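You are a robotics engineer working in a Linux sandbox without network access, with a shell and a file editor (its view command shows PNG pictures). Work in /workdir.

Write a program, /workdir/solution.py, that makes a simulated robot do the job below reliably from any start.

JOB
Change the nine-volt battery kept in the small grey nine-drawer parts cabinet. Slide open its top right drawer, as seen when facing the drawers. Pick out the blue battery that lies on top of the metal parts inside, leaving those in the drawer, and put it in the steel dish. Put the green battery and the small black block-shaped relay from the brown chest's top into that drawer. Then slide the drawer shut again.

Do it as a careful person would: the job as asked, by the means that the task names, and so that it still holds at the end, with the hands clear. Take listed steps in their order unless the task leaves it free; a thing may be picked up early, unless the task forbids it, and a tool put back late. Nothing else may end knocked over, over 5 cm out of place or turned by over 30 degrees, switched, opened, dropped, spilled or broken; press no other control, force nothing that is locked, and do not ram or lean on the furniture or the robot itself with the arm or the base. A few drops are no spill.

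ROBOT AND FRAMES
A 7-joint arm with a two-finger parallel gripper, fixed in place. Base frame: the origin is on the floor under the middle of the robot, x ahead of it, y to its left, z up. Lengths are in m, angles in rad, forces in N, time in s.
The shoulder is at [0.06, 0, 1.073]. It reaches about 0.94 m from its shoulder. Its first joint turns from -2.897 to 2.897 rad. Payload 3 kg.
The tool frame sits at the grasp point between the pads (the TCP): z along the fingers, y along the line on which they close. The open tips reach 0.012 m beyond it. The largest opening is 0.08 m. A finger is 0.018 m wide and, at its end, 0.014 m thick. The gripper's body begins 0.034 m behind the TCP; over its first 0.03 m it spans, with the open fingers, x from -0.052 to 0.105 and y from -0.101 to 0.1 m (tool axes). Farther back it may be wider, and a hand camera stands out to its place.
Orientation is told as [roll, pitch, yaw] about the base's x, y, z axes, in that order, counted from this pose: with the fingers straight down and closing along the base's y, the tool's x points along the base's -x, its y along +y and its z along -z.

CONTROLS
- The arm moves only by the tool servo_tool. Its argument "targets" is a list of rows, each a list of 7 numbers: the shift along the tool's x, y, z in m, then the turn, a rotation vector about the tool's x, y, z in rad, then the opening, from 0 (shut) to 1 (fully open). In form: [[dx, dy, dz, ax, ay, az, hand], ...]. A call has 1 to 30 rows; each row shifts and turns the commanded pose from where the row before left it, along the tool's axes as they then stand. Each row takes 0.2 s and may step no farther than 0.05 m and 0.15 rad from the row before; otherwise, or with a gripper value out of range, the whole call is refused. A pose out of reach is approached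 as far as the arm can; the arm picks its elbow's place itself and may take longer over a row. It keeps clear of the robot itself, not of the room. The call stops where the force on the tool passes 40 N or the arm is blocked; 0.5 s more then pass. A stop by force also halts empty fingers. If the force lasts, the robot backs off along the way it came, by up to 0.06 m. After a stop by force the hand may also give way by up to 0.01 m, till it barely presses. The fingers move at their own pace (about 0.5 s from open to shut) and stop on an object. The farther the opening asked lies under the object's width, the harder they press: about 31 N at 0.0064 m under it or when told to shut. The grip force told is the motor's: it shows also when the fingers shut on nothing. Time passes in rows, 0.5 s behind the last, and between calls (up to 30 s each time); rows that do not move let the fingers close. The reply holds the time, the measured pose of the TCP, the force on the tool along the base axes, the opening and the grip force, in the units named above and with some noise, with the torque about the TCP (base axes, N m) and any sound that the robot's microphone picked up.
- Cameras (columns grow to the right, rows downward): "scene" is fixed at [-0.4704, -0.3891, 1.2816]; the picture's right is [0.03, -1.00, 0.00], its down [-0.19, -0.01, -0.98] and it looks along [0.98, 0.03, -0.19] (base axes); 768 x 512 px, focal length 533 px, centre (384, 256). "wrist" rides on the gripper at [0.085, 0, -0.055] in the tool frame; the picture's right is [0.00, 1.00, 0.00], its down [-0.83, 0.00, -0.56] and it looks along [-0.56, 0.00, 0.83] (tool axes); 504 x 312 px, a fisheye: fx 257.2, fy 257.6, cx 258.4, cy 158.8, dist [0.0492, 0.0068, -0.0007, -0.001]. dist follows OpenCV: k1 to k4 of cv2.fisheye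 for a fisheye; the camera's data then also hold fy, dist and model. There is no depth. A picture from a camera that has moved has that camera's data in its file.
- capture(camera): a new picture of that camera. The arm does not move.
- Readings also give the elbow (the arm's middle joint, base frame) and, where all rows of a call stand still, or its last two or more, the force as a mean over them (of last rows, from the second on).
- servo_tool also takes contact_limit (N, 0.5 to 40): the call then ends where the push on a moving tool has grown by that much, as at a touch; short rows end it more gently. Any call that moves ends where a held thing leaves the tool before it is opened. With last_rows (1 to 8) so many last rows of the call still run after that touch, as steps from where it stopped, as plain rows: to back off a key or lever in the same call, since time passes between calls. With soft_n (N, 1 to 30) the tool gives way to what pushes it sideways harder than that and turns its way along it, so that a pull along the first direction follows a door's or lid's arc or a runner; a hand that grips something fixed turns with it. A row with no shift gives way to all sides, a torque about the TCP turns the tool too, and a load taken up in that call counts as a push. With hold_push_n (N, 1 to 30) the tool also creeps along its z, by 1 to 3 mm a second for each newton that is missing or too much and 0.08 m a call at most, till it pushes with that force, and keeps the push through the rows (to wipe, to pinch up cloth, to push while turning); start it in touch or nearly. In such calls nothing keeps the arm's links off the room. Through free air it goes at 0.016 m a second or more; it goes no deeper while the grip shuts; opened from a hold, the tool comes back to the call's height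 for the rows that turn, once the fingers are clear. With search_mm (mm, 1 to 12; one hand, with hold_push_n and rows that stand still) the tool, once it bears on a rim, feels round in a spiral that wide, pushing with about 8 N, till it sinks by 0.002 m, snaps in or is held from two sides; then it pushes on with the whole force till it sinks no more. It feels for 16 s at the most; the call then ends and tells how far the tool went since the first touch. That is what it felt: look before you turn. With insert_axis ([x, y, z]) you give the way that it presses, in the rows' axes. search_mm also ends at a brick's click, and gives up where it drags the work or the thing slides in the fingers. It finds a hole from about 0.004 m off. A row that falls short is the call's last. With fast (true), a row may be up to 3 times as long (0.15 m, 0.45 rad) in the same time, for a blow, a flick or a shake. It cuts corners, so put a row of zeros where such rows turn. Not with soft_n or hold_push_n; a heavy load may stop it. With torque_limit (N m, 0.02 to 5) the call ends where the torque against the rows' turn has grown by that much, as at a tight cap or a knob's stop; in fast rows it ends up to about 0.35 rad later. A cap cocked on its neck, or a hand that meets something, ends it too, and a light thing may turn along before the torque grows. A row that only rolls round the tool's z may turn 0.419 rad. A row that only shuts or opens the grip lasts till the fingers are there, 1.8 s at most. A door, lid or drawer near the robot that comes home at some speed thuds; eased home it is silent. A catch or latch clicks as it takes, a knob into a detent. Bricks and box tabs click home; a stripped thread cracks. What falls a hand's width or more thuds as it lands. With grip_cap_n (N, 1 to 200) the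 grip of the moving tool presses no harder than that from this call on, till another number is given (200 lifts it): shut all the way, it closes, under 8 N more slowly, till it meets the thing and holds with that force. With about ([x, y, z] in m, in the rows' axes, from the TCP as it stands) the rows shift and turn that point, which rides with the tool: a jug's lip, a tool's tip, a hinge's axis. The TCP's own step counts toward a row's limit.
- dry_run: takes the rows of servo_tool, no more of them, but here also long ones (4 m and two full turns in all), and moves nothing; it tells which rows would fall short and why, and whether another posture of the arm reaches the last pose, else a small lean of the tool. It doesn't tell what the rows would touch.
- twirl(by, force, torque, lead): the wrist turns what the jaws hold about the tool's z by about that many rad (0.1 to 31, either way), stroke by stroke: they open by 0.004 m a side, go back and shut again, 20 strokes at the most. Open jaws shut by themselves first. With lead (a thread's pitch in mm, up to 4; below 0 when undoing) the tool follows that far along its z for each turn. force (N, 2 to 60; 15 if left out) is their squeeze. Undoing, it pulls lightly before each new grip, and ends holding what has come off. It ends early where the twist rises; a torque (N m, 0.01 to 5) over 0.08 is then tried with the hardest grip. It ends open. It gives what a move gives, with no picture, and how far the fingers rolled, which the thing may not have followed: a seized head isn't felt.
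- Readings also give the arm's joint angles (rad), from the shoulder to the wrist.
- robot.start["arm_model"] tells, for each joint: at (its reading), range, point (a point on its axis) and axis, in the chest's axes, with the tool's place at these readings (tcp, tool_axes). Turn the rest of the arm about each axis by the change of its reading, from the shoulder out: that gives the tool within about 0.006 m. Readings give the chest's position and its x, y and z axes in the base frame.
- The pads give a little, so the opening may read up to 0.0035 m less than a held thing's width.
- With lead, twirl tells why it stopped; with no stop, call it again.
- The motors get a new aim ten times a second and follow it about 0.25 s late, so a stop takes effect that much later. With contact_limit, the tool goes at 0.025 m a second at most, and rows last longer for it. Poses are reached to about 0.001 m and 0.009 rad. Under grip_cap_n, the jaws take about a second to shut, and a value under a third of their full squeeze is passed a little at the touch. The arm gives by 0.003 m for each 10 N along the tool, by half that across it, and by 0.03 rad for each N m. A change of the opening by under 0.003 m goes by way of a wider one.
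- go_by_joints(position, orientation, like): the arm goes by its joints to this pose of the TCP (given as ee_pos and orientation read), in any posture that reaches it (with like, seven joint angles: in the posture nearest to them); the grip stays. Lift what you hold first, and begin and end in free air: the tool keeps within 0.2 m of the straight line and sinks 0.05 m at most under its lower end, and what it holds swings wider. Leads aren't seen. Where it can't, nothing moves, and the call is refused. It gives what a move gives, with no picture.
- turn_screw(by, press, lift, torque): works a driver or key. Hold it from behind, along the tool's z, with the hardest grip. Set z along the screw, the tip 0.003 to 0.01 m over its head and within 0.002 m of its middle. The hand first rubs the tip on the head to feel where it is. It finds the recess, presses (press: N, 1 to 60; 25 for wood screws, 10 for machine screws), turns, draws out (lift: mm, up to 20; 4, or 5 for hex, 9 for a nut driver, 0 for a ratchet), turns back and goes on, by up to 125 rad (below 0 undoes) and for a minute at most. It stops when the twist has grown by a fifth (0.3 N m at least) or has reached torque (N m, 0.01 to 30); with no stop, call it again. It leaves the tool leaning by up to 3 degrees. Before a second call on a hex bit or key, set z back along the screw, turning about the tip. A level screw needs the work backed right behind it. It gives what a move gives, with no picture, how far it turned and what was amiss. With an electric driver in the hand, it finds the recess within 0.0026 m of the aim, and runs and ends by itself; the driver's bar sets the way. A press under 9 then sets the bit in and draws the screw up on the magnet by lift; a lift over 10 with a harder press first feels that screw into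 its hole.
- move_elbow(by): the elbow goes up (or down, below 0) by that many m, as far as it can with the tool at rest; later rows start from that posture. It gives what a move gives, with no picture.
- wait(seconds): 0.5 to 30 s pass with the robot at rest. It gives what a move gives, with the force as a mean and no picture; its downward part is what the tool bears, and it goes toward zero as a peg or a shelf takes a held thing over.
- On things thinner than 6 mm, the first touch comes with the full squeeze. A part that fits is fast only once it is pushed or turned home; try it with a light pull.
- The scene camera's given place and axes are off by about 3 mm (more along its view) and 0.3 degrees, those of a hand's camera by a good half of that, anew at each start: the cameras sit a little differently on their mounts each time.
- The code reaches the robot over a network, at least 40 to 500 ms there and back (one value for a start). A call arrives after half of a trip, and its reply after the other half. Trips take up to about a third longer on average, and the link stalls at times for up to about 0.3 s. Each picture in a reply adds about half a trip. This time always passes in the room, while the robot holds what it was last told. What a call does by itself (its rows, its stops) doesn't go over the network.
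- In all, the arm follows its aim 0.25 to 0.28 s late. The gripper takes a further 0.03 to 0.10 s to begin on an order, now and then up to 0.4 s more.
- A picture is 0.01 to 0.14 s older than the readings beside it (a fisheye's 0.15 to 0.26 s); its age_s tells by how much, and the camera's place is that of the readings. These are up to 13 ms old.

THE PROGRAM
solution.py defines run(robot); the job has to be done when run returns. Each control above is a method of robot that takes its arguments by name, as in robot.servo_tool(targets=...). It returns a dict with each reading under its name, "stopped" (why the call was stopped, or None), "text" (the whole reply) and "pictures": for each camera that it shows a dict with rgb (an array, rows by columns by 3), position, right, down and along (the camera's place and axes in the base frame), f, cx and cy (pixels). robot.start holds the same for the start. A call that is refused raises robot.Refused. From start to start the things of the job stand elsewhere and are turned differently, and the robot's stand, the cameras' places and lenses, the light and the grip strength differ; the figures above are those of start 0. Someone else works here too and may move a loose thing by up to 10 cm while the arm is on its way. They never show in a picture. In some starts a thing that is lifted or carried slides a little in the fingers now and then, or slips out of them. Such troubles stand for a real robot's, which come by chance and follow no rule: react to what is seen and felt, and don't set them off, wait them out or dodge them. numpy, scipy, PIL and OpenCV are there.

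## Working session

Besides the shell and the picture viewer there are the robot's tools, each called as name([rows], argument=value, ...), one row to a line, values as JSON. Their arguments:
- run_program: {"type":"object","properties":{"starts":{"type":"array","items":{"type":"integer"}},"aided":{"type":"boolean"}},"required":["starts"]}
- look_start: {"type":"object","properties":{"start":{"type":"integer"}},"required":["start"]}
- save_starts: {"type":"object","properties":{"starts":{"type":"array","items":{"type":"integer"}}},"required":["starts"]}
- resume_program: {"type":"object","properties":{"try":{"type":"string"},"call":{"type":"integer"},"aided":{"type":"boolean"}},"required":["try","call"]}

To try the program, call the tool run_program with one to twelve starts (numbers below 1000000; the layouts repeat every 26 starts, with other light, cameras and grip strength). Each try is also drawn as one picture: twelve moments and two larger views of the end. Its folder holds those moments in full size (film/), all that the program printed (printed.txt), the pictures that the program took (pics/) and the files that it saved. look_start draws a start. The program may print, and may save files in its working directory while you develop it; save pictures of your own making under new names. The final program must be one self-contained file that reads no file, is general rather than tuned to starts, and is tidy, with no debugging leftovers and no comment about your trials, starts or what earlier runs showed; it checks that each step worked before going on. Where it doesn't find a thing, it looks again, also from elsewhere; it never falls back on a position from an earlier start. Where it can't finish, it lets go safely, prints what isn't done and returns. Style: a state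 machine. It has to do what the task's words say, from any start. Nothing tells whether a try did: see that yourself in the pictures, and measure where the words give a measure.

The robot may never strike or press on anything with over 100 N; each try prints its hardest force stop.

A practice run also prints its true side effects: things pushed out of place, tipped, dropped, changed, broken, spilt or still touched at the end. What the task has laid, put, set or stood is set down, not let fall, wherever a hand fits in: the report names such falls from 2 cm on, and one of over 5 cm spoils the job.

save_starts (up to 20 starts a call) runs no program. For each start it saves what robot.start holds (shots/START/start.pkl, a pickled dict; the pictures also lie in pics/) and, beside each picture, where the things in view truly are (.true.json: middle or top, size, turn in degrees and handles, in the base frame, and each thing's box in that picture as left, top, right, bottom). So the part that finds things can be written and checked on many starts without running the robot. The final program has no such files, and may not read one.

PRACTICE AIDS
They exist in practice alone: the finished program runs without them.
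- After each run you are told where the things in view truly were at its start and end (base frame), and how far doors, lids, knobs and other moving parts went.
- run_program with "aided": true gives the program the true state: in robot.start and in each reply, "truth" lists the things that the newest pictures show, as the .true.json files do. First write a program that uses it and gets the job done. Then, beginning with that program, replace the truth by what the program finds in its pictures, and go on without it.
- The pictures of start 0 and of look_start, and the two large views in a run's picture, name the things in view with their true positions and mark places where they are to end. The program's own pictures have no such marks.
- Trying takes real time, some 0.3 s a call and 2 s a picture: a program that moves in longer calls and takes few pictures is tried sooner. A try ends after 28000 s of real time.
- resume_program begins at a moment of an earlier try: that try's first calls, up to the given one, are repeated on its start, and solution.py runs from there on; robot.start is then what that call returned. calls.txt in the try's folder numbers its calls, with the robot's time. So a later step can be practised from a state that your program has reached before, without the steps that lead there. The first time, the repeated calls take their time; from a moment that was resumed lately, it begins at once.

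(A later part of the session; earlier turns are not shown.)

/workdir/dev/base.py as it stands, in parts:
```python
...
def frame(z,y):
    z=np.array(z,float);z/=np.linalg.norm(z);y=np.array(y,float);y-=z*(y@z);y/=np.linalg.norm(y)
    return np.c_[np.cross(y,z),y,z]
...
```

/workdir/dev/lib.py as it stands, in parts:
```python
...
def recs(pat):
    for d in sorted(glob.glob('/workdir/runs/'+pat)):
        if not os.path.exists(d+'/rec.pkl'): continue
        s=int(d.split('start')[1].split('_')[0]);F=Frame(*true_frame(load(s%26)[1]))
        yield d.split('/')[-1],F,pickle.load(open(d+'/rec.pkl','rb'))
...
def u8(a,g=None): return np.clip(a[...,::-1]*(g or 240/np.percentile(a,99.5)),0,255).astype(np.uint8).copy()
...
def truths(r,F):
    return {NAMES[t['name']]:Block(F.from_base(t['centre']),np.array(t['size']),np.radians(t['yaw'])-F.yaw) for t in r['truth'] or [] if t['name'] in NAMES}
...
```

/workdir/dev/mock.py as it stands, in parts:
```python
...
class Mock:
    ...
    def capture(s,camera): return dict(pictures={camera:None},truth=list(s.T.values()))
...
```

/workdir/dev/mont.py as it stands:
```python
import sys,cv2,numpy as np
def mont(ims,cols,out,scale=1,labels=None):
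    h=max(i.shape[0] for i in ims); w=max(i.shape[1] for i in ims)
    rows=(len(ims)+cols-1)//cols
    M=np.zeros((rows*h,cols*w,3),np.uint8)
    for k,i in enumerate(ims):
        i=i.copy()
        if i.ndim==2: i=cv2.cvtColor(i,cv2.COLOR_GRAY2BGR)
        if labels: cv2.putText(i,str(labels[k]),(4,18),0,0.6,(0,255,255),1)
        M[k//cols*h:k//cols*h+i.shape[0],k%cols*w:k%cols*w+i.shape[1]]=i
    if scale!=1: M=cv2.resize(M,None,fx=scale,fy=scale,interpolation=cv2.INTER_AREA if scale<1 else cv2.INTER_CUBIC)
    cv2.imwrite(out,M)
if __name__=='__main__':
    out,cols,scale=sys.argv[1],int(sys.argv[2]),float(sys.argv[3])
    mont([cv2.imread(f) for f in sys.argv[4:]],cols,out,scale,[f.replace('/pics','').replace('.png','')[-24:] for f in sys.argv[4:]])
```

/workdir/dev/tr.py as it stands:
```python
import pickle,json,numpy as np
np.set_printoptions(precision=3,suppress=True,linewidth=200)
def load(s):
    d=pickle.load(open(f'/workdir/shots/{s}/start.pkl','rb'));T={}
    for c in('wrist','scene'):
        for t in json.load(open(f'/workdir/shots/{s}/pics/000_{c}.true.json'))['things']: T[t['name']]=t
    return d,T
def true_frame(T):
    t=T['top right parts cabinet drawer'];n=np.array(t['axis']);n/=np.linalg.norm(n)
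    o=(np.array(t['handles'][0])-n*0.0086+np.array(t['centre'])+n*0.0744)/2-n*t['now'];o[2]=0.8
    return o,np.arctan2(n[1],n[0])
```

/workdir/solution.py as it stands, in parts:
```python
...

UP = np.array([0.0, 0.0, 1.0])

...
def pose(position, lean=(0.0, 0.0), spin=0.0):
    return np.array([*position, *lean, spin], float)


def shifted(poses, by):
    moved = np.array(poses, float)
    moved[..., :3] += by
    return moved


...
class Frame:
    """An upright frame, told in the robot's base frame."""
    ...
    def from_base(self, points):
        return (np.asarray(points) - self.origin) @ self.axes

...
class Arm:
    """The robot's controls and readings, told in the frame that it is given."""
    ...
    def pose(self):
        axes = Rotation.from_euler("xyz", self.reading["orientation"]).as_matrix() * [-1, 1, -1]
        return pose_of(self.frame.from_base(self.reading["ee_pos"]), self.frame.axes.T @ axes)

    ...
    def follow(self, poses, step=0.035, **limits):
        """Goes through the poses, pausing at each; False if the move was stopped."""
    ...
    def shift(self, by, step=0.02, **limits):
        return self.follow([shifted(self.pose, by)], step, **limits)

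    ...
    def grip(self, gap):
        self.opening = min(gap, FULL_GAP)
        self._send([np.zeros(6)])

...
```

run_program(starts=[1,4,6,8,9,17], aided=true)

```text
start 1: the program ran to its end; ended at 158 s after 79 calls; force stops 1, the hardest at 40 N; side effects: none; picture: runs/008_start1/film.png
truly, at the start (base frame, m): top right parts cabinet drawer middle [0.413, 0.697, 1.032], slid to 0.0 (shut 0.0, open 0.125); blue nine-volt battery middle [0.4, 0.683, 1.067], turned -135.0 degrees; steel dish middle [0.078, 0.598, 0.82], turned -43.0 degrees; green nine-volt battery middle [0.182, 0.524, 0.808], turned 111.0 degrees; black relay middle [0.281, 0.566, 0.808], turned 65.0 degrees
truly, at the end (base frame, m): blue nine-volt battery middle [0.081, 0.602, 0.812], turned -135.0 degrees; steel dish middle [0.078, 0.598, 0.82], turned -43.0 degrees; small green circuit board middle [0.0, 0.792, 0.806], turned -60.0 degrees; middle left parts cabinet drawer middle [0.23, 0.88, 0.935], slid to 0.0 (shut 0.0, open 0.125); blue electrolytic capacitor middle [0.231, 0.881, 1.019], turned -105.0 degrees; top left parts cabinet drawer middle [0.23, 0.88, 1.032], slid to 0.0 (shut 0.0, open 0.125); middle middle parts cabinet drawer middle [0.322, 0.789, 0.935], slid to 0.0 (shut 0.0, open 0.125); green ring choke middle [0.323, 0.79, 0.915], turned -115.0 degrees; top middle parts cabinet drawer middle [0.322, 0.789, 1.032], slid to 0.0 (shut 0.0, open 0.125); bottom left parts cabinet drawer middle [0.23, 0.88, 0.838], slid to 0.0 (shut 0.0, open 0.125); black electrolytic capacitor middle [0.231, 0.881, 0.827], turned -135.0 degrees; bottom middle parts cabinet drawer middle [0.322, 0.789, 0.838], slid to 0.0 (shut 0.0, open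 0.125); middle right parts cabinet drawer middle [0.413, 0.697, 0.935], slid to 0.0 (shut 0.0, open 0.125); top brown chest drawer middle [0.024, 0.816, 0.642], slid to 0.0 (shut 0.0, open 0.343); bottom right parts cabinet drawer middle [0.413, 0.697, 0.838], slid to 0.0 (shut 0.0, open 0.125)
truly, parts that move: top right parts cabinet drawer slides from 0 (shut) to 125 (open) mm: 0 at the start, 0 to 123.1 on the way, -0 at the end; top middle parts cabinet drawer slides from 0 (shut) to 125 (open) mm: 0 at the start, 0 to 0 on the way, 0 at the end; top left parts cabinet drawer slides from 0 (shut) to 125 (open) mm: 0 at the start, 0 to 0 on the way, 0 at the end; middle middle parts cabinet drawer slides from 0 (shut) to 125 (open) mm: 0 at the start, 0 to 0 on the way, 0 at the end; middle right parts cabinet drawer slides from 0 (shut) to 125 (open) mm: 0 at the start, 0 to 0 on the way, 0 at the end; middle left parts cabinet drawer slides from 0 (shut) to 125 (open) mm: 0 at the start, 0 to 0 on the way, 0 at the end; bottom right parts cabinet drawer slides from 0 (shut) to 125 (open) mm: 0 at the start, 0 to 0 on the way, 0 at the end; bottom middle parts cabinet drawer slides from 0 (shut) to 125 (open) mm: 0 at the start, 0 to 0 on the way, 0 at the end
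The relay slipped out of the fingers.
Done.

start 4: the program ran to its end; ended at 159 s after 71 calls; force stops 0; side effects: none; picture: runs/008_start4/film.png
truly, at the start (base frame, m): top right parts cabinet drawer middle [0.414, -0.696, 1.032], slid to 0.0 (shut 0.0, open 0.125); blue nine-volt battery middle [0.4, -0.683, 1.067], turned 135.0 degrees; steel dish middle [0.356, -0.328, 0.82], turned -158.0 degrees; green nine-volt battery middle [0.407, -0.431, 0.808], turned -131.0 degrees; top right parts cabinet drawer inside top [0.415, -0.697, 1.006], turned -135.0 degrees; black relay middle [0.346, -0.484, 0.808], turned 32.0 degrees
truly, at the end (base frame, m): top right parts cabinet drawer middle [0.414, -0.696, 1.032], slid to -0.0 (shut 0.0, open 0.125); blue nine-volt battery middle [0.352, -0.328, 0.812], turned 136.0 degrees; steel dish middle [0.355, -0.329, 0.82], turned -158.0 degrees; green nine-volt battery middle [0.422, -0.704, 1.067], turned -134.0 degrees; top right parts cabinet drawer inside top [0.415, -0.697, 1.006], turned -135.0 degrees; black relay middle [0.377, -0.676, 1.066], turned 46.0 degrees; small green circuit board middle [0.509, -0.283, 0.806], turned -150.0 degrees; middle left parts cabinet drawer middle [0.597, -0.513, 0.935], slid to 0.0 (shut 0.0, open 0.125); blue electrolytic capacitor middle [0.598, -0.514, 1.019], turned 165.0 degrees; top left parts cabinet drawer middle [0.597, -0.513, 1.032], slid to 0.0 (shut 0.0, open 0.125); middle middle parts cabinet drawer middle [0.506, -0.605, 0.935], slid to 0.0 (shut 0.0, open 0.125); top middle parts cabinet drawer middle [0.506, -0.605, 1.032], slid to 0.0 (shut 0.0, open 0.125); green ring choke middle [0.507, -0.606, 0.915], turned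 155.0 degrees; bottom left parts cabinet drawer middle [0.597, -0.513, 0.838], slid to 0.0 (shut 0.0, open 0.125); black electrolytic capacitor middle [0.598, -0.514, 0.827], turned 135.0 degrees; bottom middle parts cabinet drawer middle [0.506, -0.605, 0.838], slid to 0.0 (shut 0.0, open 0.125)
truly, parts that move: top right parts cabinet drawer slides from 0 (shut) to 125 (open) mm: 0 at the start, 0 to 121.9 on the way, -0 at the end; top middle parts cabinet drawer slides from 0 (shut) to 125 (open) mm: 0 at the start, 0 to 0 on the way, 0 at the end; top left parts cabinet drawer slides from 0 (shut) to 125 (open) mm: 0 at the start, 0 to 0 on the way, 0 at the end; middle middle parts cabinet drawer slides from 0 (shut) to 125 (open) mm: 0 at the start, 0 to 0 on the way, 0 at the end; middle right parts cabinet drawer slides from 0 (shut) to 125 (open) mm: 0 at the start, 0 to 0 on the way, 0 at the end; middle left parts cabinet drawer slides from 0 (shut) to 125 (open) mm: 0 at the start, 0 to 0 on the way, 0 at the end; bottom right parts cabinet drawer slides from 0 (shut) to 125 (open) mm: 0 at the start, 0 to 0 on the way, 0 at the end; bottom middle parts cabinet drawer slides from 0 (shut) to 125 (open) mm: 0 at the start, 0 to 0 on the way, 0 at the end
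Done.

start 6: the program ran to its end; ended at 233 s after 114 calls; force stops 0; side effects: none; picture: runs/008_start6/film.png
truly, at the start (base frame, m): top right parts cabinet drawer middle [0.099, 0.785, 1.032], slid to 0.0 (shut 0.0, open 0.125); blue nine-volt battery middle [0.1, 0.773, 1.067], turned -90.0 degrees; steel dish middle [0.1, 0.491, 0.82], turned 28.0 degrees; green nine-volt battery middle [0.172, 0.605, 0.808], turned -20.0 degrees; top right parts cabinet drawer inside top [0.099, 0.786, 1.006], turned 0.0 degrees; black relay middle [0.058, 0.62, 0.808], turned 92.0 degrees
truly, at the end (base frame, m): top right parts cabinet drawer middle [0.099, 0.785, 1.032], slid to -0.0 (shut 0.0, open 0.125); blue nine-volt battery middle [0.099, 0.486, 0.812], turned -90.0 degrees; steel dish middle [0.1, 0.491, 0.82], turned 28.0 degrees; black relay middle [0.106, 0.748, 1.066], turned 90.0 degrees; middle right parts cabinet drawer middle [0.099, 0.785, 0.935], slid to 0.0 (shut 0.0, open 0.125); finned heat sink middle [0.1, 0.792, 1.021], turned -90.0 degrees; middle middle parts cabinet drawer middle [-0.03, 0.785, 0.935], slid to 0.0 (shut 0.0, open 0.125); green ring choke middle [-0.03, 0.787, 0.915], turned -70.0 degrees; top middle parts cabinet drawer middle [-0.03, 0.785, 1.032], slid to 0.0 (shut 0.0, open 0.125); aluminium power unit middle [0.1, 0.792, 1.047], turned 0.0 degrees; bottom right parts cabinet drawer middle [0.099, 0.785, 0.838], slid to 0.0 (shut 0.0, open 0.125); bottom middle parts cabinet drawer middle [-0.03, 0.785, 0.838], slid to 0.0 (shut 0.0, open 0.125); yellow film capacitor middle [0.099, 0.786, 0.819], turned -80.0 degrees; small green circuit board middle [-0.26, 0.56, 0.806], turned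 -15.0 degrees; middle left parts cabinet drawer middle [-0.159, 0.785, 0.935], slid to 0.0 (shut 0.0, open 0.125); top left parts cabinet drawer middle [-0.159, 0.785, 1.032], slid to 0.0 (shut 0.0, open 0.125)
truly, parts that move: top right parts cabinet drawer slides from 0 (shut) to 125 (open) mm: 0 at the start, 0 to 124.5 on the way, -0 at the end; top middle parts cabinet drawer slides from 0 (shut) to 125 (open) mm: 0 at the start, 0 to 0 on the way, 0 at the end; top left parts cabinet drawer slides from 0 (shut) to 125 (open) mm: 0 at the start, 0 to 0 on the way, 0 at the end; middle middle parts cabinet drawer slides from 0 (shut) to 125 (open) mm: 0 at the start, 0 to 0 on the way, 0 at the end; middle left parts cabinet drawer slides from 0 (shut) to 125 (open) mm: 0 at the start, 0 to 0 on the way, 0 at the end; middle right parts cabinet drawer slides from 0 (shut) to 125 (open) mm: 0 at the start, 0 to 0 on the way, 0 at the end; bottom middle parts cabinet drawer slides from 0 (shut) to 125 (open) mm: 0 at the start, 0 to 0 on the way, 0 at the end; bottom right parts cabinet drawer slides from 0 (shut) to 125 (open) mm: 0 at the start, 0 to 0 on the way, 0 at the end
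Setback: the fingers didn't get hold of the green battery.
Done.

start 8: the program ran to its end; ended at 240 s after 112 calls; force stops 0; side effects: none; picture: runs/008_start8/film.png
truly, at the start (base frame, m): top right parts cabinet drawer middle [0.413, 0.485, 1.032], slid to 0.0 (shut 0.0, open 0.125); blue nine-volt battery middle [0.409, 0.48, 1.067], turned -135.0 degrees; steel dish middle [0.071, 0.688, 0.82], turned -73.0 degrees; green nine-volt battery middle [0.23, 0.444, 0.808], turned 94.0 degrees; black relay middle [0.205, 0.496, 0.808], turned -74.0 degrees; aluminium power unit middle [0.423, 0.494, 1.047], turned -45.0 degrees; finned heat sink middle [0.423, 0.494, 1.021], turned -135.0 degrees; top middle parts cabinet drawer middle [0.322, 0.576, 1.032], slid to 0.0 (shut 0.0, open 0.125)
truly, at the end (base frame, m): top right parts cabinet drawer middle [0.413, 0.485, 1.032], slid to -0.0 (shut 0.0, open 0.125); steel dish middle [0.071, 0.688, 0.82], turned -73.0 degrees; small green circuit board middle [0.0, 0.58, 0.806], turned -60.0 degrees; middle left parts cabinet drawer middle [0.23, 0.668, 0.935], slid to 0.0 (shut 0.0, open 0.125); top left parts cabinet drawer middle [0.23, 0.668, 1.032], slid to 0.0 (shut 0.0, open 0.125); bottom left parts cabinet drawer middle [0.23, 0.668, 0.838], slid to 0.0 (shut 0.0, open 0.125); black electrolytic capacitor middle [0.231, 0.669, 0.827], turned -135.0 degrees; middle middle parts cabinet drawer middle [0.322, 0.576, 0.935], slid to 0.0 (shut 0.0, open 0.125); top middle parts cabinet drawer middle [0.322, 0.576, 1.032], slid to 0.0 (shut 0.0, open 0.125); bottom middle parts cabinet drawer middle [0.322, 0.576, 0.838], slid to 0.0 (shut 0.0, open 0.125); top brown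 chest drawer middle [0.024, 0.604, 0.642], slid to 0.0 (shut 0.0, open 0.343); middle right parts cabinet drawer middle [0.413, 0.485, 0.935], slid to 0.0 (shut 0.0, open 0.125); finned heat sink middle [0.423, 0.494, 1.021], turned -135.0 degrees; aluminium power unit middle [0.423, 0.493, 1.047], turned -45.0 degrees; bottom right parts cabinet drawer middle [0.413, 0.485, 0.838], slid to 0.0 (shut 0.0, open 0.125); blue screwdriver middle [-0.198, 0.863, 0.812], turned -120.0 degrees
truly, parts that move: top right parts cabinet drawer slides from 0 (shut) to 125 (open) mm: 0 at the start, 0 to 123.8 on the way, -0 at the end; top middle parts cabinet drawer slides from 0 (shut) to 125 (open) mm: 0 at the start, 0 to 0 on the way, 0 at the end; top left parts cabinet drawer slides from 0 (shut) to 125 (open) mm: 0 at the start, 0 to 0 on the way, 0 at the end; middle middle parts cabinet drawer slides from 0 (shut) to 125 (open) mm: 0 at the start, 0 to 0 on the way, 0 at the end; middle left parts cabinet drawer slides from 0 (shut) to 125 (open) mm: 0 at the start, 0 to 0 on the way, 0 at the end; middle right parts cabinet drawer slides from 0 (shut) to 125 (open) mm: 0 at the start, 0 to 0 on the way, 0 at the end; bottom right parts cabinet drawer slides from 0 (shut) to 125 (open) mm: 0 at the start, 0 to 0 on the way, 0 at the end; bottom middle parts cabinet drawer slides from 0 (shut) to 125 (open) mm: 0 at the start, 0 to 0 on the way, 0 at the end
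Setback: the hand has no room for the blue battery.
Setback: the hand has no room for the blue battery.
Setback: the hand has no room for the blue battery.
Setback: the hand has no room for the blue battery.
Setback: the hand has no room for the blue battery.
Setback: the hand has no room for the blue battery.
Setback: the hand has no room for the blue battery.
Not done: the blue battery isn't in the dish.

start 9: the program ran to its end; ended at 187 s after 73 calls; force stops 1, the hardest at 40 N; side effects: none; picture: runs/008_start9/film.png
truly, at the start (base frame, m): top right parts cabinet drawer middle [0.696, 0.414, 1.032], slid to 0.0 (shut 0.0, open 0.125); blue nine-volt battery middle [0.683, 0.401, 1.067], turned -135.0 degrees; steel dish middle [0.348, 0.601, 0.82], turned -72.0 degrees; green nine-volt battery middle [0.472, 0.36, 0.808], turned -5.0 degrees; top right parts cabinet drawer inside top [0.697, 0.415, 1.006], turned -45.0 degrees; black relay middle [0.422, 0.272, 0.808], turned -66.0 degrees; aluminium power unit middle [0.696, 0.414, 1.047], turned -45.0 degrees
truly, at the end (base frame, m): top right parts cabinet drawer middle [0.696, 0.414, 1.032], slid to -0.0 (shut 0.0, open 0.125); blue nine-volt battery middle [0.34, 0.602, 0.812], turned -165.0 degrees; steel dish middle [0.347, 0.602, 0.82], turned -72.0 degrees; green nine-volt battery middle [0.703, 0.431, 1.067], turned -134.0 degrees; black relay middle [0.676, 0.382, 1.066], turned -134.0 degrees; small green circuit board middle [0.283, 0.509, 0.806], turned -60.0 degrees; middle left parts cabinet drawer middle [0.513, 0.597, 0.935], slid to 0.0 (shut 0.0, open 0.125); blue electrolytic capacitor middle [0.514, 0.598, 1.019], turned -105.0 degrees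; top left parts cabinet drawer middle [0.513, 0.597, 1.032], slid to 0.0 (shut 0.0, open 0.125); bottom left parts cabinet drawer middle [0.513, 0.597, 0.838], slid to 0.0 (shut 0.0, open 0.125); black electrolytic capacitor middle [0.514, 0.598, 0.827], turned -135.0 degrees; middle middle parts cabinet drawer middle [0.605, 0.506, 0.935], slid to 0.0 (shut 0.0, open 0.125); green ring choke middle [0.606, 0.507, 0.915], turned -115.0 degrees; top middle parts cabinet drawer middle [0.605, 0.506, 1.032], slid to 0.0 (shut 0.0, open 0.125); bottom middle parts cabinet drawer middle [0.605, 0.506, 0.838], slid to 0.0 (shut 0.0, open 0.125); top brown chest drawer middle [0.307, 0.533, 0.642], slid to 0.0 (shut 0.0, open 0.343)
truly, parts that move: top right parts cabinet drawer slides from 0 (shut) to 125 (open) mm: 0 at the start, 0 to 123.8 on the way, -0 at the end; top middle parts cabinet drawer slides from 0 (shut) to 125 (open) mm: 0 at the start, 0 to 0 on the way, 0 at the end; top left parts cabinet drawer slides from 0 (shut) to 125 (open) mm: 0 at the start, 0 to 0 on the way, 0 at the end; middle middle parts cabinet drawer slides from 0 (shut) to 125 (open) mm: 0 at the start, 0 to 0 on the way, 0 at the end; middle right parts cabinet drawer slides from 0 (shut) to 125 (open) mm: 0 at the start, 0 to 0 on the way, 0 at the end; middle left parts cabinet drawer slides from 0 (shut) to 125 (open) mm: 0 at the start, 0 to 0 on the way, 0 at the end; bottom right parts cabinet drawer slides from 0 (shut) to 125 (open) mm: 0 at the start, 0 to 0 on the way, 0 at the end; bottom middle parts cabinet drawer slides from 0 (shut) to 125 (open) mm: 0 at the start, 0 to 0 on the way, 0 at the end
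Done.

start 17: the program ran to its end; ended at 209 s after 93 calls; force stops 0; side effects: none; picture: runs/008_start17/film.png
truly, at the start (base frame, m): top right parts cabinet drawer middle [0.342, 0.555, 1.032], slid to 0.0004 (shut 0.0, open 0.125); blue nine-volt battery middle [0.34, 0.552, 1.067], turned -135.0 degrees; steel dish middle [0.047, 0.418, 0.82], turned -67.0 degrees; green nine-volt battery middle [0.222, 0.468, 0.808], turned -1.0 degrees; black relay middle [0.179, 0.318, 0.808], turned -56.0 degrees; aluminium power unit middle [0.349, 0.561, 1.047], turned -45.0 degrees
truly, at the end (base frame, m): top right parts cabinet drawer middle [0.342, 0.556, 1.032], slid to -0.0 (shut 0.0, open 0.125); blue nine-volt battery middle [0.048, 0.421, 0.812], turned -135.0 degrees; steel dish middle [0.047, 0.418, 0.82], turned -67.0 degrees; black relay middle [0.321, 0.526, 1.066], turned -46.0 degrees; middle right parts cabinet drawer middle [0.342, 0.556, 0.935], slid to 0.0 (shut 0.0, open 0.125); middle middle parts cabinet drawer middle [0.251, 0.647, 0.935], slid to 0.0 (shut 0.0, open 0.125); green ring choke middle [0.252, 0.648, 0.915], turned -115.0 degrees; top middle parts cabinet drawer middle [0.251, 0.647, 1.032], slid to 0.0 (shut 0.0, open 0.125); aluminium power unit middle [0.349, 0.562, 1.047], turned -45.0 degrees; finned heat sink middle [0.354, 0.566, 1.021], turned -135.0 degrees; bottom right parts cabinet drawer middle [0.342, 0.556, 0.838], slid to 0.0 (shut 0.0, open 0.125); bottom middle parts cabinet drawer middle [0.251, 0.647, 0.838], slid to 0.0 (shut 0.0, open 0.125); yellow film capacitor middle [0.343, 0.557, 0.819], turned -125.0 degrees; middle left parts cabinet drawer middle [0.159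, 0.739, 0.935], slid to 0.0 (shut 0.0, open 0.125); blue electrolytic capacitor middle [0.16, 0.74, 1.019], turned -105.0 degrees; top left parts cabinet drawer middle [0.159, 0.739, 1.032], slid to 0.0 (shut 0.0, open 0.125)
truly, parts that move: top right parts cabinet drawer slides from 0 (shut) to 125 (open) mm: 0.4 at the start, -0 to 122.3 on the way, -0 at the end; top middle parts cabinet drawer slides from 0 (shut) to 125 (open) mm: 0 at the start, 0 to 0 on the way, 0 at the end; top left parts cabinet drawer slides from 0 (shut) to 125 (open) mm: 0 at the start, 0 to 0 on the way, 0 at the end; middle middle parts cabinet drawer slides from 0 (shut) to 125 (open) mm: 0 at the start, 0 to 0 on the way, 0 at the end; middle right parts cabinet drawer slides from 0 (shut) to 125 (open) mm: 0 at the start, 0 to 0 on the way, 0 at the end; middle left parts cabinet drawer slides from 0 (shut) to 125 (open) mm: 0 at the start, 0 to 0 on the way, 0 at the end; bottom right parts cabinet drawer slides from 0 (shut) to 125 (open) mm: 0 at the start, 0 to 0 on the way, 0 at the end; bottom middle parts cabinet drawer slides from 0 (shut) to 125 (open) mm: 0 at the start, 0 to 0 on the way, 0 at the end
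The blue battery slipped out of the fingers.
Done.
```

```bash
cd /workdir/runs; for s in 1 9; do echo "--- $s"; grep -n "stopped" 008_start$s/log.txt | cut -c1-260 | grep -v "changed by as"; tail -12 008_start$s/log.txt | cut -c1-250; done; echo; echo --- 8; grep -n -A22 "== open_drawer" 008_start8/log.txt | cut -c1-220; grep -n -A3 "== make_room" 008_start8/log.txt | cut -c1-200 | tail -8
```

```text
--- 1
77:  54 t110.4 22r contact=3 [0.1201 0.0033 0.0148] [-0.04  0.35  0.12] F [-0.7, 1.3, -0.6] gap 0.0369 q [ 1.3  0.5 -0.1  2.2 -0.5  0.1  0.8] stops so far: 1, the hardest at 40 N | stopped in row 22: the force on the tool passed its limit at 40 N (the 
81:  57 t115.2 20r [ 0.2103 -0.0041  0.1246] [-0.04  0.35  0.11] F [0.8, 0.7, 1.1] gap 0.0 q [ 1.3  0.1 -0.   2.5 -0.5  0.2  0.8] stops so far: 1, the hardest at 40 N | stopped in row 7: the held thing left the tool; the commanded pose is n
  73 capture wrist #18
     seen blue [ 0.226 -0.166  0.012]179/h17 GREEN[0.035 0.003 0.266]177/h17 RELAY[0.094 0.007 0.266]177/h16 dish [ 0.226 -0.174] clutter [[0.15, -0.36], [0.08, -0.71]] dr 0.1233
== shut_drawer relay  drawer 0.1233 Frame(origin=array([0.3595, 0.6455, 0.8   ]), yaw=np.float64(3.930741539520658))
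  74 t144.8 11r [0.1555 0.0004 0.2776] [-0.    0.61 -0.  ] F [0.0, -0.2, 0.0] gap 0.0 q [ 1.  -0.1  0.3  2.4 -0.6  0.4  0.9] stops so far: 1, the hardest at 40 N
  75 t151.3 30r contact=9 [ 0.0395 -0.0001  0.2755] [-0.    0.61 -0.  ] F [-0.5, -0.2, -0.2] gap 0.0 q [ 0.9  0.2  0.2  2.  -0.6  0.4  0.9] stops so far: 1, the hardest at 40 N
  76 t153.6 9r contact=9 [ 0.0141 -0.0005  0.2766] [-0.    0.61 -0.  ] F [-2.4, -1.2, 1.3] gap 0.0 q [ 0.9  0.2  0.2  1.9 -0.6  0.5  0.8] heard: click | stops so far: 1, the hardest at 40 N | stopped in row 9: the force on the tool changed by as mu
  77 t154.8 3r [ 0.0439 -0.0007  0.2815] [-0.    0.61  0.  ] F [0.9, 0.0, 0.9] gap 0.0 q [ 0.9  0.2  0.2  2.  -0.6  0.4  0.8] stops so far: 1, the hardest at 40 N
== finish drawer  drawer 0.0000
  78 t157.4 10r [ 0.2155 -0.2188  0.1698] [ 0.    0.13 -0.01] F [-0.3, -0.1, -0.1] gap 0.0801 q [ 1.2  0.4  0.5  1.9 -0.4  0.9  1. ] stops so far: 1, the hardest at 40 N
  79 capture wrist #19
     seen BLUE [ 0.224 -0.166  0.012]182/h17 green[-0.088  0.003  0.266]177/h17 relay[-0.03   0.007  0.266]177/h16 DISH [ 0.232 -0.166] clutter [[0.15, -0.36], [0.08, -0.71]] dr 0.0000
cpu 11.1 undone [] 0.0
--- 9
99:  70 t181.3 9r contact=9 [ 0.0141 -0.002   0.274 ] [-0.    0.61  0.  ] F [-1.4, -0.1, 0.9] gap 0.0001 q [ 0.1  0.2  0.5  2.1  0.2  0.3 -0.4] heard: click | stops so far: 1, the hardest at 40 N | stopped in row 8: the force on the tool passed its limit
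  67 capture wrist #16
     seen blue [ 0.03  -0.38   0.012]60/h17 GREEN[ 0.028 -0.     0.266]154/h17 RELAY[0.088 0.007 0.266]3/h16 DISH [ 0.033 -0.382] clutter [[0.27, -0.01], [0.15, -0.36], [-0.07, -0.34]] dr 0.1235
== shut_drawer relay  drawer 0.1235 Frame(origin=array([0.6433, 0.3619, 0.8   ]), yaw=np.float64(3.9295683004730186))
  68 t171.8 11r [ 0.1566 -0.001   0.2786] [-0.    0.62  0.  ] F [-0.4, -0.3, 0.2] gap 0.0001 q [ 0.1 -0.2  0.4  2.5  0.8  0.4 -0.9] 
  69 t178.7 30r contact=9 [ 0.0378 -0.0008  0.2746] [-0.    0.61  0.  ] F [-0.1, 0.1, 0.0] gap 0.0001 q [ 0.1  0.1  0.5  2.2  0.3  0.3 -0.5] 
  70 t181.3 9r contact=9 [ 0.0141 -0.002   0.274 ] [-0.    0.61  0.  ] F [-1.4, -0.1, 0.9] gap 0.0001 q [ 0.1  0.2  0.5  2.1  0.2  0.3 -0.4] heard: click | stops so far: 1, the hardest at 40 N | stopped in row 8: the force on the tool passed its limi
  71 t182.9 3r [ 0.0448 -0.0019  0.2807] [-0.    0.61  0.  ] F [0.8, -0.3, 0.4] gap 0.0001 q [ 0.1  0.1  0.5  2.2  0.3  0.3 -0.5] stops so far: 1, the hardest at 40 N
== finish drawer  drawer 0.0000
  72 t186.0 11r [ 0.0992 -0.3188  0.1688] [ 0. -0.  0.] F [-0.5, -0.1, -0.2] gap 0.0801 q [ 0.5  0.3  0.6  2.  -0.2  0.9  0.4] stops so far: 1, the hardest at 40 N
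  73 capture wrist #17
     seen BLUE [ 0.036 -0.379  0.012]142/h17 green[-0.096 -0.     0.266]154/h17 relay[-0.036  0.007  0.266]3/h16 DISH [ 0.035 -0.38 ] clutter [[0.27, -0.01], [0.15, -0.36]] dr 0.0000
cpu 9.9 undone [] 0.0

--- 8
64:== open_drawer relay aside drawer 0.0000
65-  43 t79.3 10r [0.087  0.0024 0.2897] [-0.   0.3 -0. ] F [0.1, 0.0, -0.7] gap 0.0801 q [ 1.5 -0.5 -0.5  2.6 -0.4  0.8  0.5] 
66-  44 t80.6 0r by=0.3 [0.0872 0.0023 0.2893] [-0.   0.3 -0. ] F [0.2, 0.2, 0.2] gap 0.0801 q [ 1.3 -0.5 -0.3  2.6 -0.3  0.8  0.5] out of reach, approached as far as the arm can: row 1
67-  45 t85.3 19r [ 0.0451 -0.0176  0.2502] [1.   1.21 0.88] F [0.0, 0.7, 0.2] gap 0.0215 q [ 1.  -0.1  0.4  2.6 -1.8  1.4  1. ] 
68-  46 t88.4 18r contact=3 [ 0.0152 -0.0178  0.2523] [1.   1.21 0.88] F [-1.0, -2.0, 0.7] gap 0.0214 q [ 1.   0.   0.4  2.5 -1.8  1.4  1. ] stopped in row 12: the force on the tool changed by as much as was asked; the c
69-  47 t89.6 2r [ 0.0174 -0.0169  0.2524] [1.   1.21 0.88] F [-0.2, -0.6, 0.1] gap 0.0215 q [ 1.  -0.   0.4  2.5 -1.8  1.4  1. ] 
70-  48 t90.9 1r [ 0.0174 -0.0168  0.251 ] [1.01 1.2  0.87] F [0.4, -1.7, -0.3] gap 0.0031 q [ 1.   0.   0.4  2.5 -1.8  1.4  1. ] mean force: [0.32, -0.98, -0.34]
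71-  49 t96.9 26r contact=12 [ 0.141  -0.0172  0.2511] [1.01 1.2  0.87] F [0.6, -1.1, -0.3] gap 0.0031 q [ 1.1 -0.3  0.5  2.8 -1.5  1.4  1. ] 
72-  50 t98.2 1r [ 0.1417 -0.0179  0.2509] [1.02 1.2  0.87] F [-0.1, 0.6, -0.2] gap 0.0218 q [ 1.1 -0.3  0.5  2.8 -1.5  1.4  1. ] mean force: [0.55, 0.0, 0.07]
73-  51 t99.5 3r [ 0.1632 -0.0177  0.251 ] [1.01 1.2  0.87] F [-0.5, 0.0, 0.5] gap 0.0218 q [ 1.2 -0.3  0.5  2.9 -1.5  1.4  1. ] 
74-  52 t105.9 27r [0.0875 0.0012 0.3367] [-0.  0.  0.] F [-1.2, -0.7, 0.3] gap 0.0798 q [ 1.4 -0.4 -0.4  2.3 -0.1  1.2  0.3] 
75-  53 capture wrist #14
76-     seen GREEN[ 0.16  -0.201  0.008]0/h17 relay[ 0.219 -0.121  0.008]174/h16 BLUE [0.03  0.025 0.266]176/h17 DISH [ 0.025 -0.383] clutter [[0.15, -0.36], [0.08, -0.71]] dr 0.1238
77-  54 t107.5 0r by=0.3 [0.0877 0.0011 0.3367] [-0.  0.  0.] F [1.1, 0.1, -0.6] gap 0.0798 q [ 1.4 -0.4 -0.4  2.3 -0.1  1.2  0.3] out of reach, approached as far as the arm can: row 1
78-== pick blue battery aside drawer 0.1238
79-== make_room blue battery aside drawer 0.1238
80-== recover blue battery aside drawer 0.1238
81-  55 t110.3 2r [ 0.0839 -0.0003  0.3348] [-0.  0.  0.] F [-0.2, 0.9, -0.1] gap 0.0798 q [ 1.4 -0.4 -0.4  2.3 -0.1  1.2  0.3] 
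82-  56 capture wrist #15
83-     seen GREEN[ 0.16  -0.201  0.008]0/h17 relay[ 0.219 -0.121  0.008]174/h16 BLUE [0.03  0.025 0.266]176/h17 DISH [ 0.024 -0.383] clutter [[0.15, -0.36], [0.08, -0.71]] dr 0.1238
84-  57 t111.9 0r by=0.3 [ 0.0839 -0.0003  0.3349] [-0.  0.  0.] F [-0.4, -0.6, 0.5] gap 0.0798 q [ 1.4 -0.4 -0.4  2.3 -0.1  1.2  0.3] out of reach, approached as far as the arm can: row 1
85-== pick blue battery aside drawer 0.1238
86-== make_room blue battery aside drawer 0.1238
115-== recover blue battery aside drawer 0.1238
116-  70 t142.1 11r [0.175  0.0803 0.2576] [-0.01  0.13  0.  ] F [0.7, -0.1, 0.6] gap 0.0798 q [ 1.2 -0.8 -0.3  2.8 -0.3  1.   0.3] mean force: [0.58, -0.39, 0.16]
117-  71 capture wrist #20
--
121:== make_room blue battery aside drawer 0.1238
122-== recover blue battery aside drawer 0.1238
123-  73 t148.2 10r [ 0.084  -0.0018  0.3335] [ 0. -0. -0.] F [-0.1, 0.4, 0.9] gap 0.0798 q [ 1.1 -0.4 -0.1  2.3 -0.   1.2  0.2] 
124-  74 capture wrist #21
```

```bash
cd /workdir/runs; echo --- 6; grep -B16 -A3 "== recover" 008_start6/log.txt | cut -c1-220; echo; grep -c Done /tmp/mc.txt; grep -v "^[0-9]* Done" /tmp/mc.txt | cut -c1-100,200-400
```

```text
--- 6
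     seen GREEN[0.103 0.071 0.008]72/h17 RELAY[ 0.09  -0.042  0.008]0/h16 DISH [0.219 0.   ] clutter [[0.15, -0.35]] dr 0.0000
  7 t12.7 7r [ 0.2162 -0.2208  0.17  ] [ 0.    0.13 -0.  ] F [0.2, 0.3, -0.2] gap 0.0801 q [ 1.2  0.   0.7  2.4 -0.1  0.6  0.4] 
  8 capture wrist #3
     seen GREEN[0.093 0.069 0.008]143/h17 RELAY[ 0.09  -0.042  0.008]0/h16 DISH [ 0.219 -0.001] clutter [[0.15, -0.36]] dr 0.0000
  9 t15.2 7r [ 0.2159 -0.4002  0.1703] [-0.    0.13  0.  ] F [0.3, 0.5, 0.6] gap 0.0801 q [ 1.6  0.3  0.7  2.  -0.4  0.8  0.9] 
  10 capture wrist #4
     seen green[0.093 0.069 0.008]143/h17 RELAY[ 0.09  -0.042  0.008]0/h16 dish [ 0.219 -0.001] clutter [[0.15, -0.36]] dr 0.0000
== pick green battery  drawer 0.0000
  11 t27.7 15r [0.0993 0.0656 0.0725] [-0.01 -0.   -0.65] F [0.1, -0.2, -0.8] gap 0.0463 q [ 1.1  0.5  0.4  1.9 -0.3  0.7  0.6] 
  12 capture wrist #5
     seen GREEN[0.093 0.069 0.008]143/h17 RELAY[ 0.09  -0.042  0.008]3/h16 dish [ 0.219 -0.001] clutter [[0.15, -0.36]] dr 0.0000
  13 t29.2 2r [0.1004 0.0631 0.073 ] [ 0.    0.   -0.65] F [0.0, -0.5, -0.4] gap 0.0463 q [ 1.1  0.5  0.4  2.  -0.3  0.7  0.7] 
  14 t34.3 22r contact=3 [0.1013 0.0626 0.0123] [ 0.   -0.   -0.65] F [-0.4, -0.2, 1.6] gap 0.0463 q [ 1.1  0.6  0.3  1.9 -0.3  0.6  0.7] 
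  15 t35.3 1r [0.101  0.0628 0.0122] [ 0.    0.   -0.65] F [0.1, 0.4, 1.8] gap 0.0 q [ 1.1  0.6  0.3  1.9 -0.3  0.6  0.7] mean force: [-0.09, -0.1, 1.96]
  16 t36.4 1r [0.1013 0.0627 0.0122] [ 0.    0.   -0.65] F [1.2, 1.1, 3.0] gap 0.0458 q [ 1.1  0.6  0.3  1.9 -0.3  0.6  0.7] mean force: [0.53, 0.67, 2.32]
  17 t38.2 6r [0.101  0.0635 0.0716] [-0.   -0.   -0.65] F [0.2, -1.1, -0.2] gap 0.0458 q [ 1.1  0.5  0.4  2.  -0.3  0.7  0.6] 
== recover green battery  drawer 0.0000
  18 t40.5 8r [0.215  0.0796 0.1403] [-0.    0.13 -0.  ] F [0.6, -0.1, -0.3] gap 0.08 q [ 0.8  0.   0.6  2.4  0.   0.5 -0.3] 
  19 capture wrist #6
     seen RELAY[ 0.089 -0.042  0.008]7/h16 GREEN[0.044 0.053 0.008]77/h17 DISH [0.219 0.   ] clutter [[0.15, -0.36]] dr 0.0000

43
27 Setback: the hand has no room for the relay. Setback: the hand has no room for the relay. Setbackd ha t102 cpu25 sl0.42 el1.13 [[0.2, -0.22], [0.1, 0.04], [0.02, -0.27]] gre(l10 s59 w26) tab-35/55 blu(l0 s-0 w26) >(l0 s-0 z7) gre(l0 s-0 w26)
34 Setback: the arm has no way to put the blue battery down. Setback: the arm has no way to put the 08 el1.33 [[0.05, 0.02], [0.18, -0.15], [0.23, 0.03]] tab-40/50 blu(l0 s-0 w26) >(l0 s0 z-4) blu(l10 s0 w26) >(l20 s0 z11) tab-40/50 gre(l0 s59 w26) bla(l10 s-37 w14)
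52 Setback: the hand has no room for the green battery. Setback: the hand has no room for the green  gre t89 cpu21 sl0.43 el1.29 [[0.18, -0.11], [0.03, -0.12], [0.11, -0.34]] tab35/-55 blu(l0 s0 w26) >(l0 s0 z7) bla(l0 s133 w14)
53 Setback: the arm has no way to put the blue battery down. Setback: the arm has no way to put the 51 el1.21 [[0.05, -0.05], [0.24, -0.31], [0.22, -0.06]] tab-35/55 blu(l0 s-0 w26) >(l0 s0 z-4) blu(l10 s0 w26) >(l20 s0 z11) tab-35/55 gre(l0 s15 w26) bla(l0 s-46 w14)
55 Setback: the arm has no way to reach the drawer's front. Setback: the arm has no way to reach theay t t140 cpu11 sl0.07 el1.28 [[0.22, 0.02], [0.08, -0.14], [0.03, -0.21]] bla(l28 s-6 w28) tab35/-55 blu(l0 s0 w26) >(l0 s60 z7) gre(l13 s136 w26) gre(l10 s-1 w26) bla(l0 s65 w14)
59 Setback: the arm has no way to put the green battery down. Setback: the arm has no way to put thel0.08 el1.12 [[0.17, -0.0], [0.12, -0.27], [0.02, 0.06]] bla(l45 s37 w14) tab25/-65 blu(l10 s0 w26) >(l30 s-0 z11) gre(l20 s23 w48) gre(l20 s95 w26) bla(l0 s90 w14)
```

```bash
cd /workdir/dev; cat show.py; cat > tv.py <<'E'
from lib import *
np.set_printoptions(precision=3,suppress=True)
ims=[]
for a in sys.argv[1:]:
    pat,ks=a.split(':');run,s=pat.split('_')
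    n,F,R=next(recs(f'*{run}_start{s}'))
    for k in map(int,ks.split(',')):
        r=R[k];print(a,k,{m[:5]:(b.centre.round(3).tolist(),round(np.degrees(b.yaw)%180),int(b.size[2]*1e3)) for m,b in truths(r,F).items() if m!='board'})
        ims.append(u8(r['pic']['rgb'].astype(float)))
while len(ims)%2: ims.append(ims[0]*0)
cv2.imwrite('m1.png',np.vstack([np.hstack(ims[i:i+2]) for i in range(0,len(ims),2)]))
E
python tv.py 08_6:2,3,5 08_8:14; grep -h "stopped in row 22: the force on the tool passed" -m1 ../runs/008_start1/calls.txt; ls ../runs/008_start1; sed -n 54,55p ../runs/008_start1/calls.txt | cut -c1-400
```

```text
from lib import *
ims=[];L=[]
for a in sys.argv[1:]:
    rn,k=a.split(':');k=int(k);t,s=rn.split('_')
    n,F,R=next(crecs(f'*{t}_start{s}'));r=R[k];v=View(r['pic'],F);w=World(drawer=r['drawer'])
    sc=[(HandScreen(FakeArm(r,F)),.003),(Block.spanning(*CABINET),.003),(w.drawer_block(),.006)]
    S=Surface(v,np.add(CHEST_TOP,(.006,-.006)),0.,sc)
    m=np.dstack([S.own[BLUE],S.own[GREEN],S.own[RELAY]])*170+S.foreign[...,None]*85;m[~S.clear]=(40,20,20)
    ims+=[u8(v.rgb,2),np.uint8(m[110:,250:][::-1,::-1])[:312]];L+=[a,'']
mont(ims,4,'m1.png',.75,L)
08_6:2,3,5 2 {'blue ': ([-0.062, 0.001, 0.267], 0, 17), 'dish': ([0.22, 0.001, 0.02], 118, 40), 'green': ([0.106, 0.073, 0.008], 70, 17), 'relay': ([0.091, -0.041, 0.008], 2, 16)}
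08_6:2,3,5 3 {'blue ': ([-0.062, 0.001, 0.267], 0, 17), 'dish': ([0.22, 0.001, 0.02], 118, 40), 'green': ([0.106, 0.073, 0.008], 70, 17), 'relay': ([0.091, -0.041, 0.008], 2, 16)}
08_6:2,3,5 5 {'blue ': ([-0.062, 0.001, 0.267], 0, 17), 'dish': ([0.22, 0.001, 0.02], 118, 40), 'green': ([0.106, 0.073, 0.008], 70, 17), 'relay': ([0.091, -0.041, 0.008], 2, 16)}
08_8:14 14 {'blue ': ([0.034, 0.023, 0.267], 178, 17), 'dish': ([0.024, -0.385, 0.02], 62, 40), 'green': ([0.158, -0.203, 0.008], 0, 17), 'relay': ([0.217, -0.123, 0.008], 88, 16)}
calls.txt
film
film.png
log.txt
pics
printed.txt
rec.pkl
solution.py
54 110.4 s servo_tool
55 111.4 s servo_tool
```

View /workdir/dev/m1.png

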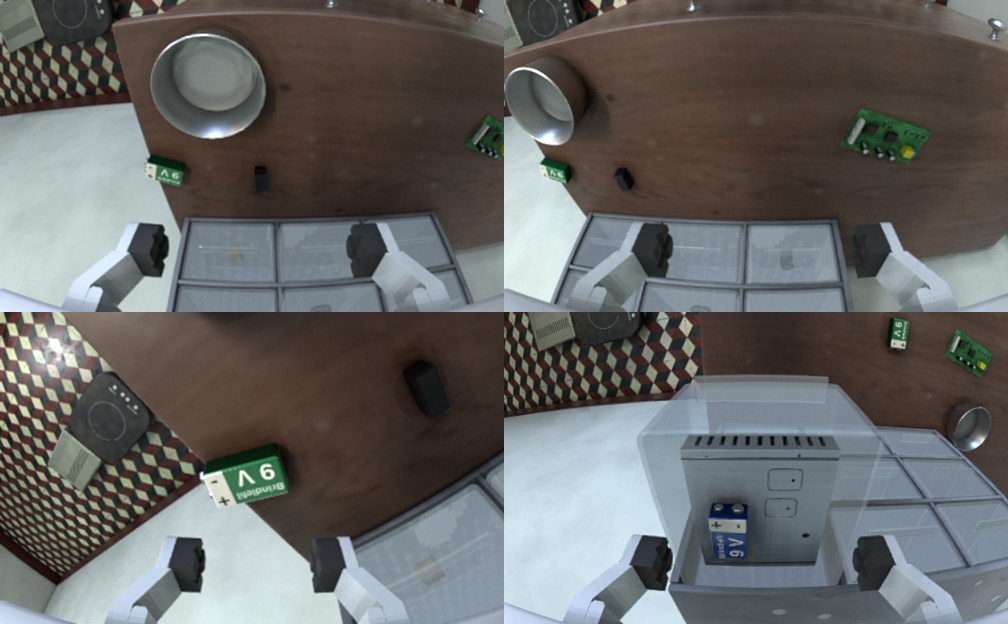

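```bash
cd /workdir; cp solution.py dev/sol_v8.py; grep -m1 "== shut_drawer" runs/008_start8/log.txt; cat src/*.py > solution.py; cat >> solution.py <<'E'
def run(robot):
    np.set_printoptions(precision=4,suppress=True)
    global Kinematics
    print('arm_model' in robot.start)
    Kinematics=lambda s:None
    arm=Arm(robot);arm.frame=FRAME
    def tr(tag):
        o=robot.capture(camera='scene');o2=robot.capture(camera='wrist')
        print(tag,arm.pose[:3],arm.reading['wrist_force'],arm.reading['stopped'],{t['name'][:5]:(arm.frame.from_base(t['centre']),t['yaw']) for t in o['truth']+o2['truth'] if t['name'] in('blue nine-volt battery','aluminium power unit')})
    arm.grip(0)
    arm.follow([pose((0.036,0.023,0.295))])
    arm.follow([pose((0.036,0.023,0.283))],0.001,contact_limit=2);tr('touch')
    arm.follow([shifted(arm.pose,(0.03,-0.023,0))],0.003,hold_push_n=3);tr('drag')
    arm.shift((0,0,0.02))
    arm.follow([pose((0.066,0.0,0.30),(0,0.7))])
    arm.follow([pose((0.066,0.0,0.283),(0,0.7))],0.001,contact_limit=2);tr('touch')
    arm.follow([shifted(arm.pose,(0.015,0.0,-0.0005))],0.003,contact_limit=15);tr('drag')
    arm.shift((0,0,0.02))
E
python - <<'E'
import re
l=[x for x in open('/workdir/runs/008_start8/log.txt') if x.startswith('== shut_drawer')][0]
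f=l[l.index('Frame('):].strip().replace('array','np.array')
s=open('/workdir/solution.py').read().replace('FRAME',f);open('/workdir/solution.py','w').write(s)
E
```

```text
== shut_drawer relay  drawer 0.1238 Frame(origin=array([0.3587, 0.4345, 0.8   ]), yaw=np.float64(3.931236015875328))
```

resume_program(try="008_start8", call=54, aided=true)

```text
start 8: the program ran to its end; ended at 130 s after 17 calls; force stops 0; side effects: none; picture: runs/009_start8/film.png
truly, at the start (base frame, m): top right parts cabinet drawer middle [0.413, 0.485, 1.032], slid to 0.0 (shut 0.0, open 0.125); blue nine-volt battery middle [0.409, 0.48, 1.067], turned -135.0 degrees; steel dish middle [0.071, 0.688, 0.82], turned -73.0 degrees; green nine-volt battery middle [0.23, 0.444, 0.808], turned 94.0 degrees; black relay middle [0.205, 0.496, 0.808], turned -74.0 degrees; aluminium power unit middle [0.423, 0.494, 1.047], turned -45.0 degrees; finned heat sink middle [0.423, 0.494, 1.021], turned -135.0 degrees; top middle parts cabinet drawer middle [0.322, 0.576, 1.032], slid to 0.0 (shut 0.0, open 0.125)
truly, at the end (base frame, m): top right parts cabinet drawer middle [0.326, 0.397, 1.032], slid to 0.1238 (shut 0.0, open 0.125); blue nine-volt battery middle [0.308, 0.381, 1.067], turned -136.0 degrees; steel dish middle [0.071, 0.688, 0.82], turned -73.0 degrees; green nine-volt battery middle [0.105, 0.464, 0.808], turned 45.0 degrees; top right parts cabinet drawer inside top [0.327, 0.398, 1.006], turned -45.0 degrees; black relay middle [0.12, 0.366, 0.808], turned -47.0 degrees; aluminium power unit middle [0.335, 0.406, 1.047], turned -45.0 degrees; finned heat sink middle [0.335, 0.406, 1.021], turned -135.0 degrees; top middle parts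 cabinet drawer middle [0.322, 0.576, 1.032], slid to 0.0 (shut 0.0, open 0.125); middle right parts cabinet drawer middle [0.413, 0.485, 0.935], slid to 0.0 (shut 0.0, open 0.125); middle middle parts cabinet drawer middle [0.322, 0.576, 0.935], slid to 0.0 (shut 0.0, open 0.125); green ring choke middle [0.323, 0.577, 0.915], turned -115.0 degrees; top left parts cabinet drawer middle [0.23, 0.668, 1.032], slid to 0.0 (shut 0.0, open 0.125); bottom right parts cabinet drawer middle [0.413, 0.485, 0.838], slid to 0.0 (shut 0.0, open 0.125); blue electrolytic capacitor middle [0.231, 0.669, 1.019], turned -105.0 degrees; yellow film capacitor middle [0.414, 0.486, 0.819], turned -125.0 degrees
truly, parts that move: top right parts cabinet drawer slides from 0 (shut) to 125 (open) mm: 0 at the start, 0 to 123.9 on the way, 123.8 at the end; top middle parts cabinet drawer slides from 0 (shut) to 125 (open) mm: 0 at the start, 0 to 0 on the way, 0 at the end; top left parts cabinet drawer slides from 0 (shut) to 125 (open) mm: 0 at the start, 0 to 0 on the way, 0 at the end; middle middle parts cabinet drawer slides from 0 (shut) to 125 (open) mm: 0 at the start, 0 to 0 on the way, 0 at the end; middle left parts cabinet drawer slides from 0 (shut) to 125 (open) mm: 0 at the start, 0 to 0 on the way, 0 at the end; middle right parts cabinet drawer slides from 0 (shut) to 125 (open) mm: 0 at the start, 0 to 0 on the way, 0 at the end; bottom right parts cabinet drawer slides from 0 (shut) to 125 (open) mm: 0 at the start, 0 to 0 on the way, 0 at the end; bottom middle parts cabinet drawer slides from 0 (shut) to 125 (open) mm: 0 at the start, 0 to 0 on the way, 0 at the end
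True
touch [0.0337 0.0206 0.2875] [0.5, 0.8, 0.7] stopped in row 9: the force on the tool changed by as much as was asked; the commanded pose now lies on the row's line, as far along as the tool got {'blue ': (array([0.0349, 0.0252, 0.267 ]), -137.0), 'alumi': (array([0.0369, 0.0032, 0.247 ]), -45.0)}
drag [ 0.0643 -0.0025  0.2873] [0.9, -0.1, 3.2] None {'blue ': (array([0.0652, 0.0017, 0.267 ]), -137.0), 'alumi': (array([0.0369, 0.0032, 0.247 ]), -45.0)}
touch [ 0.0655 -0.0007  0.2906] [0.5, -0.5, 1.2] stopped in row 11: the force on the tool changed by as much as was asked; the commanded pose now lies on the row's line, as far along as the tool got {'blue ': (array([0.0645, 0.001 , 0.267 ]), -137.0), 'alumi': (array([0.0369, 0.0032, 0.247 ]), -45.0)}
drag [ 0.0793 -0.0003  0.2901] [0.9, -0.2, 3.0] None {'blue ': (array([0.0737, 0.0017, 0.267 ]), -136.0), 'alumi': (array([0.0369, 0.0032, 0.247 ]), -45.0)}
```

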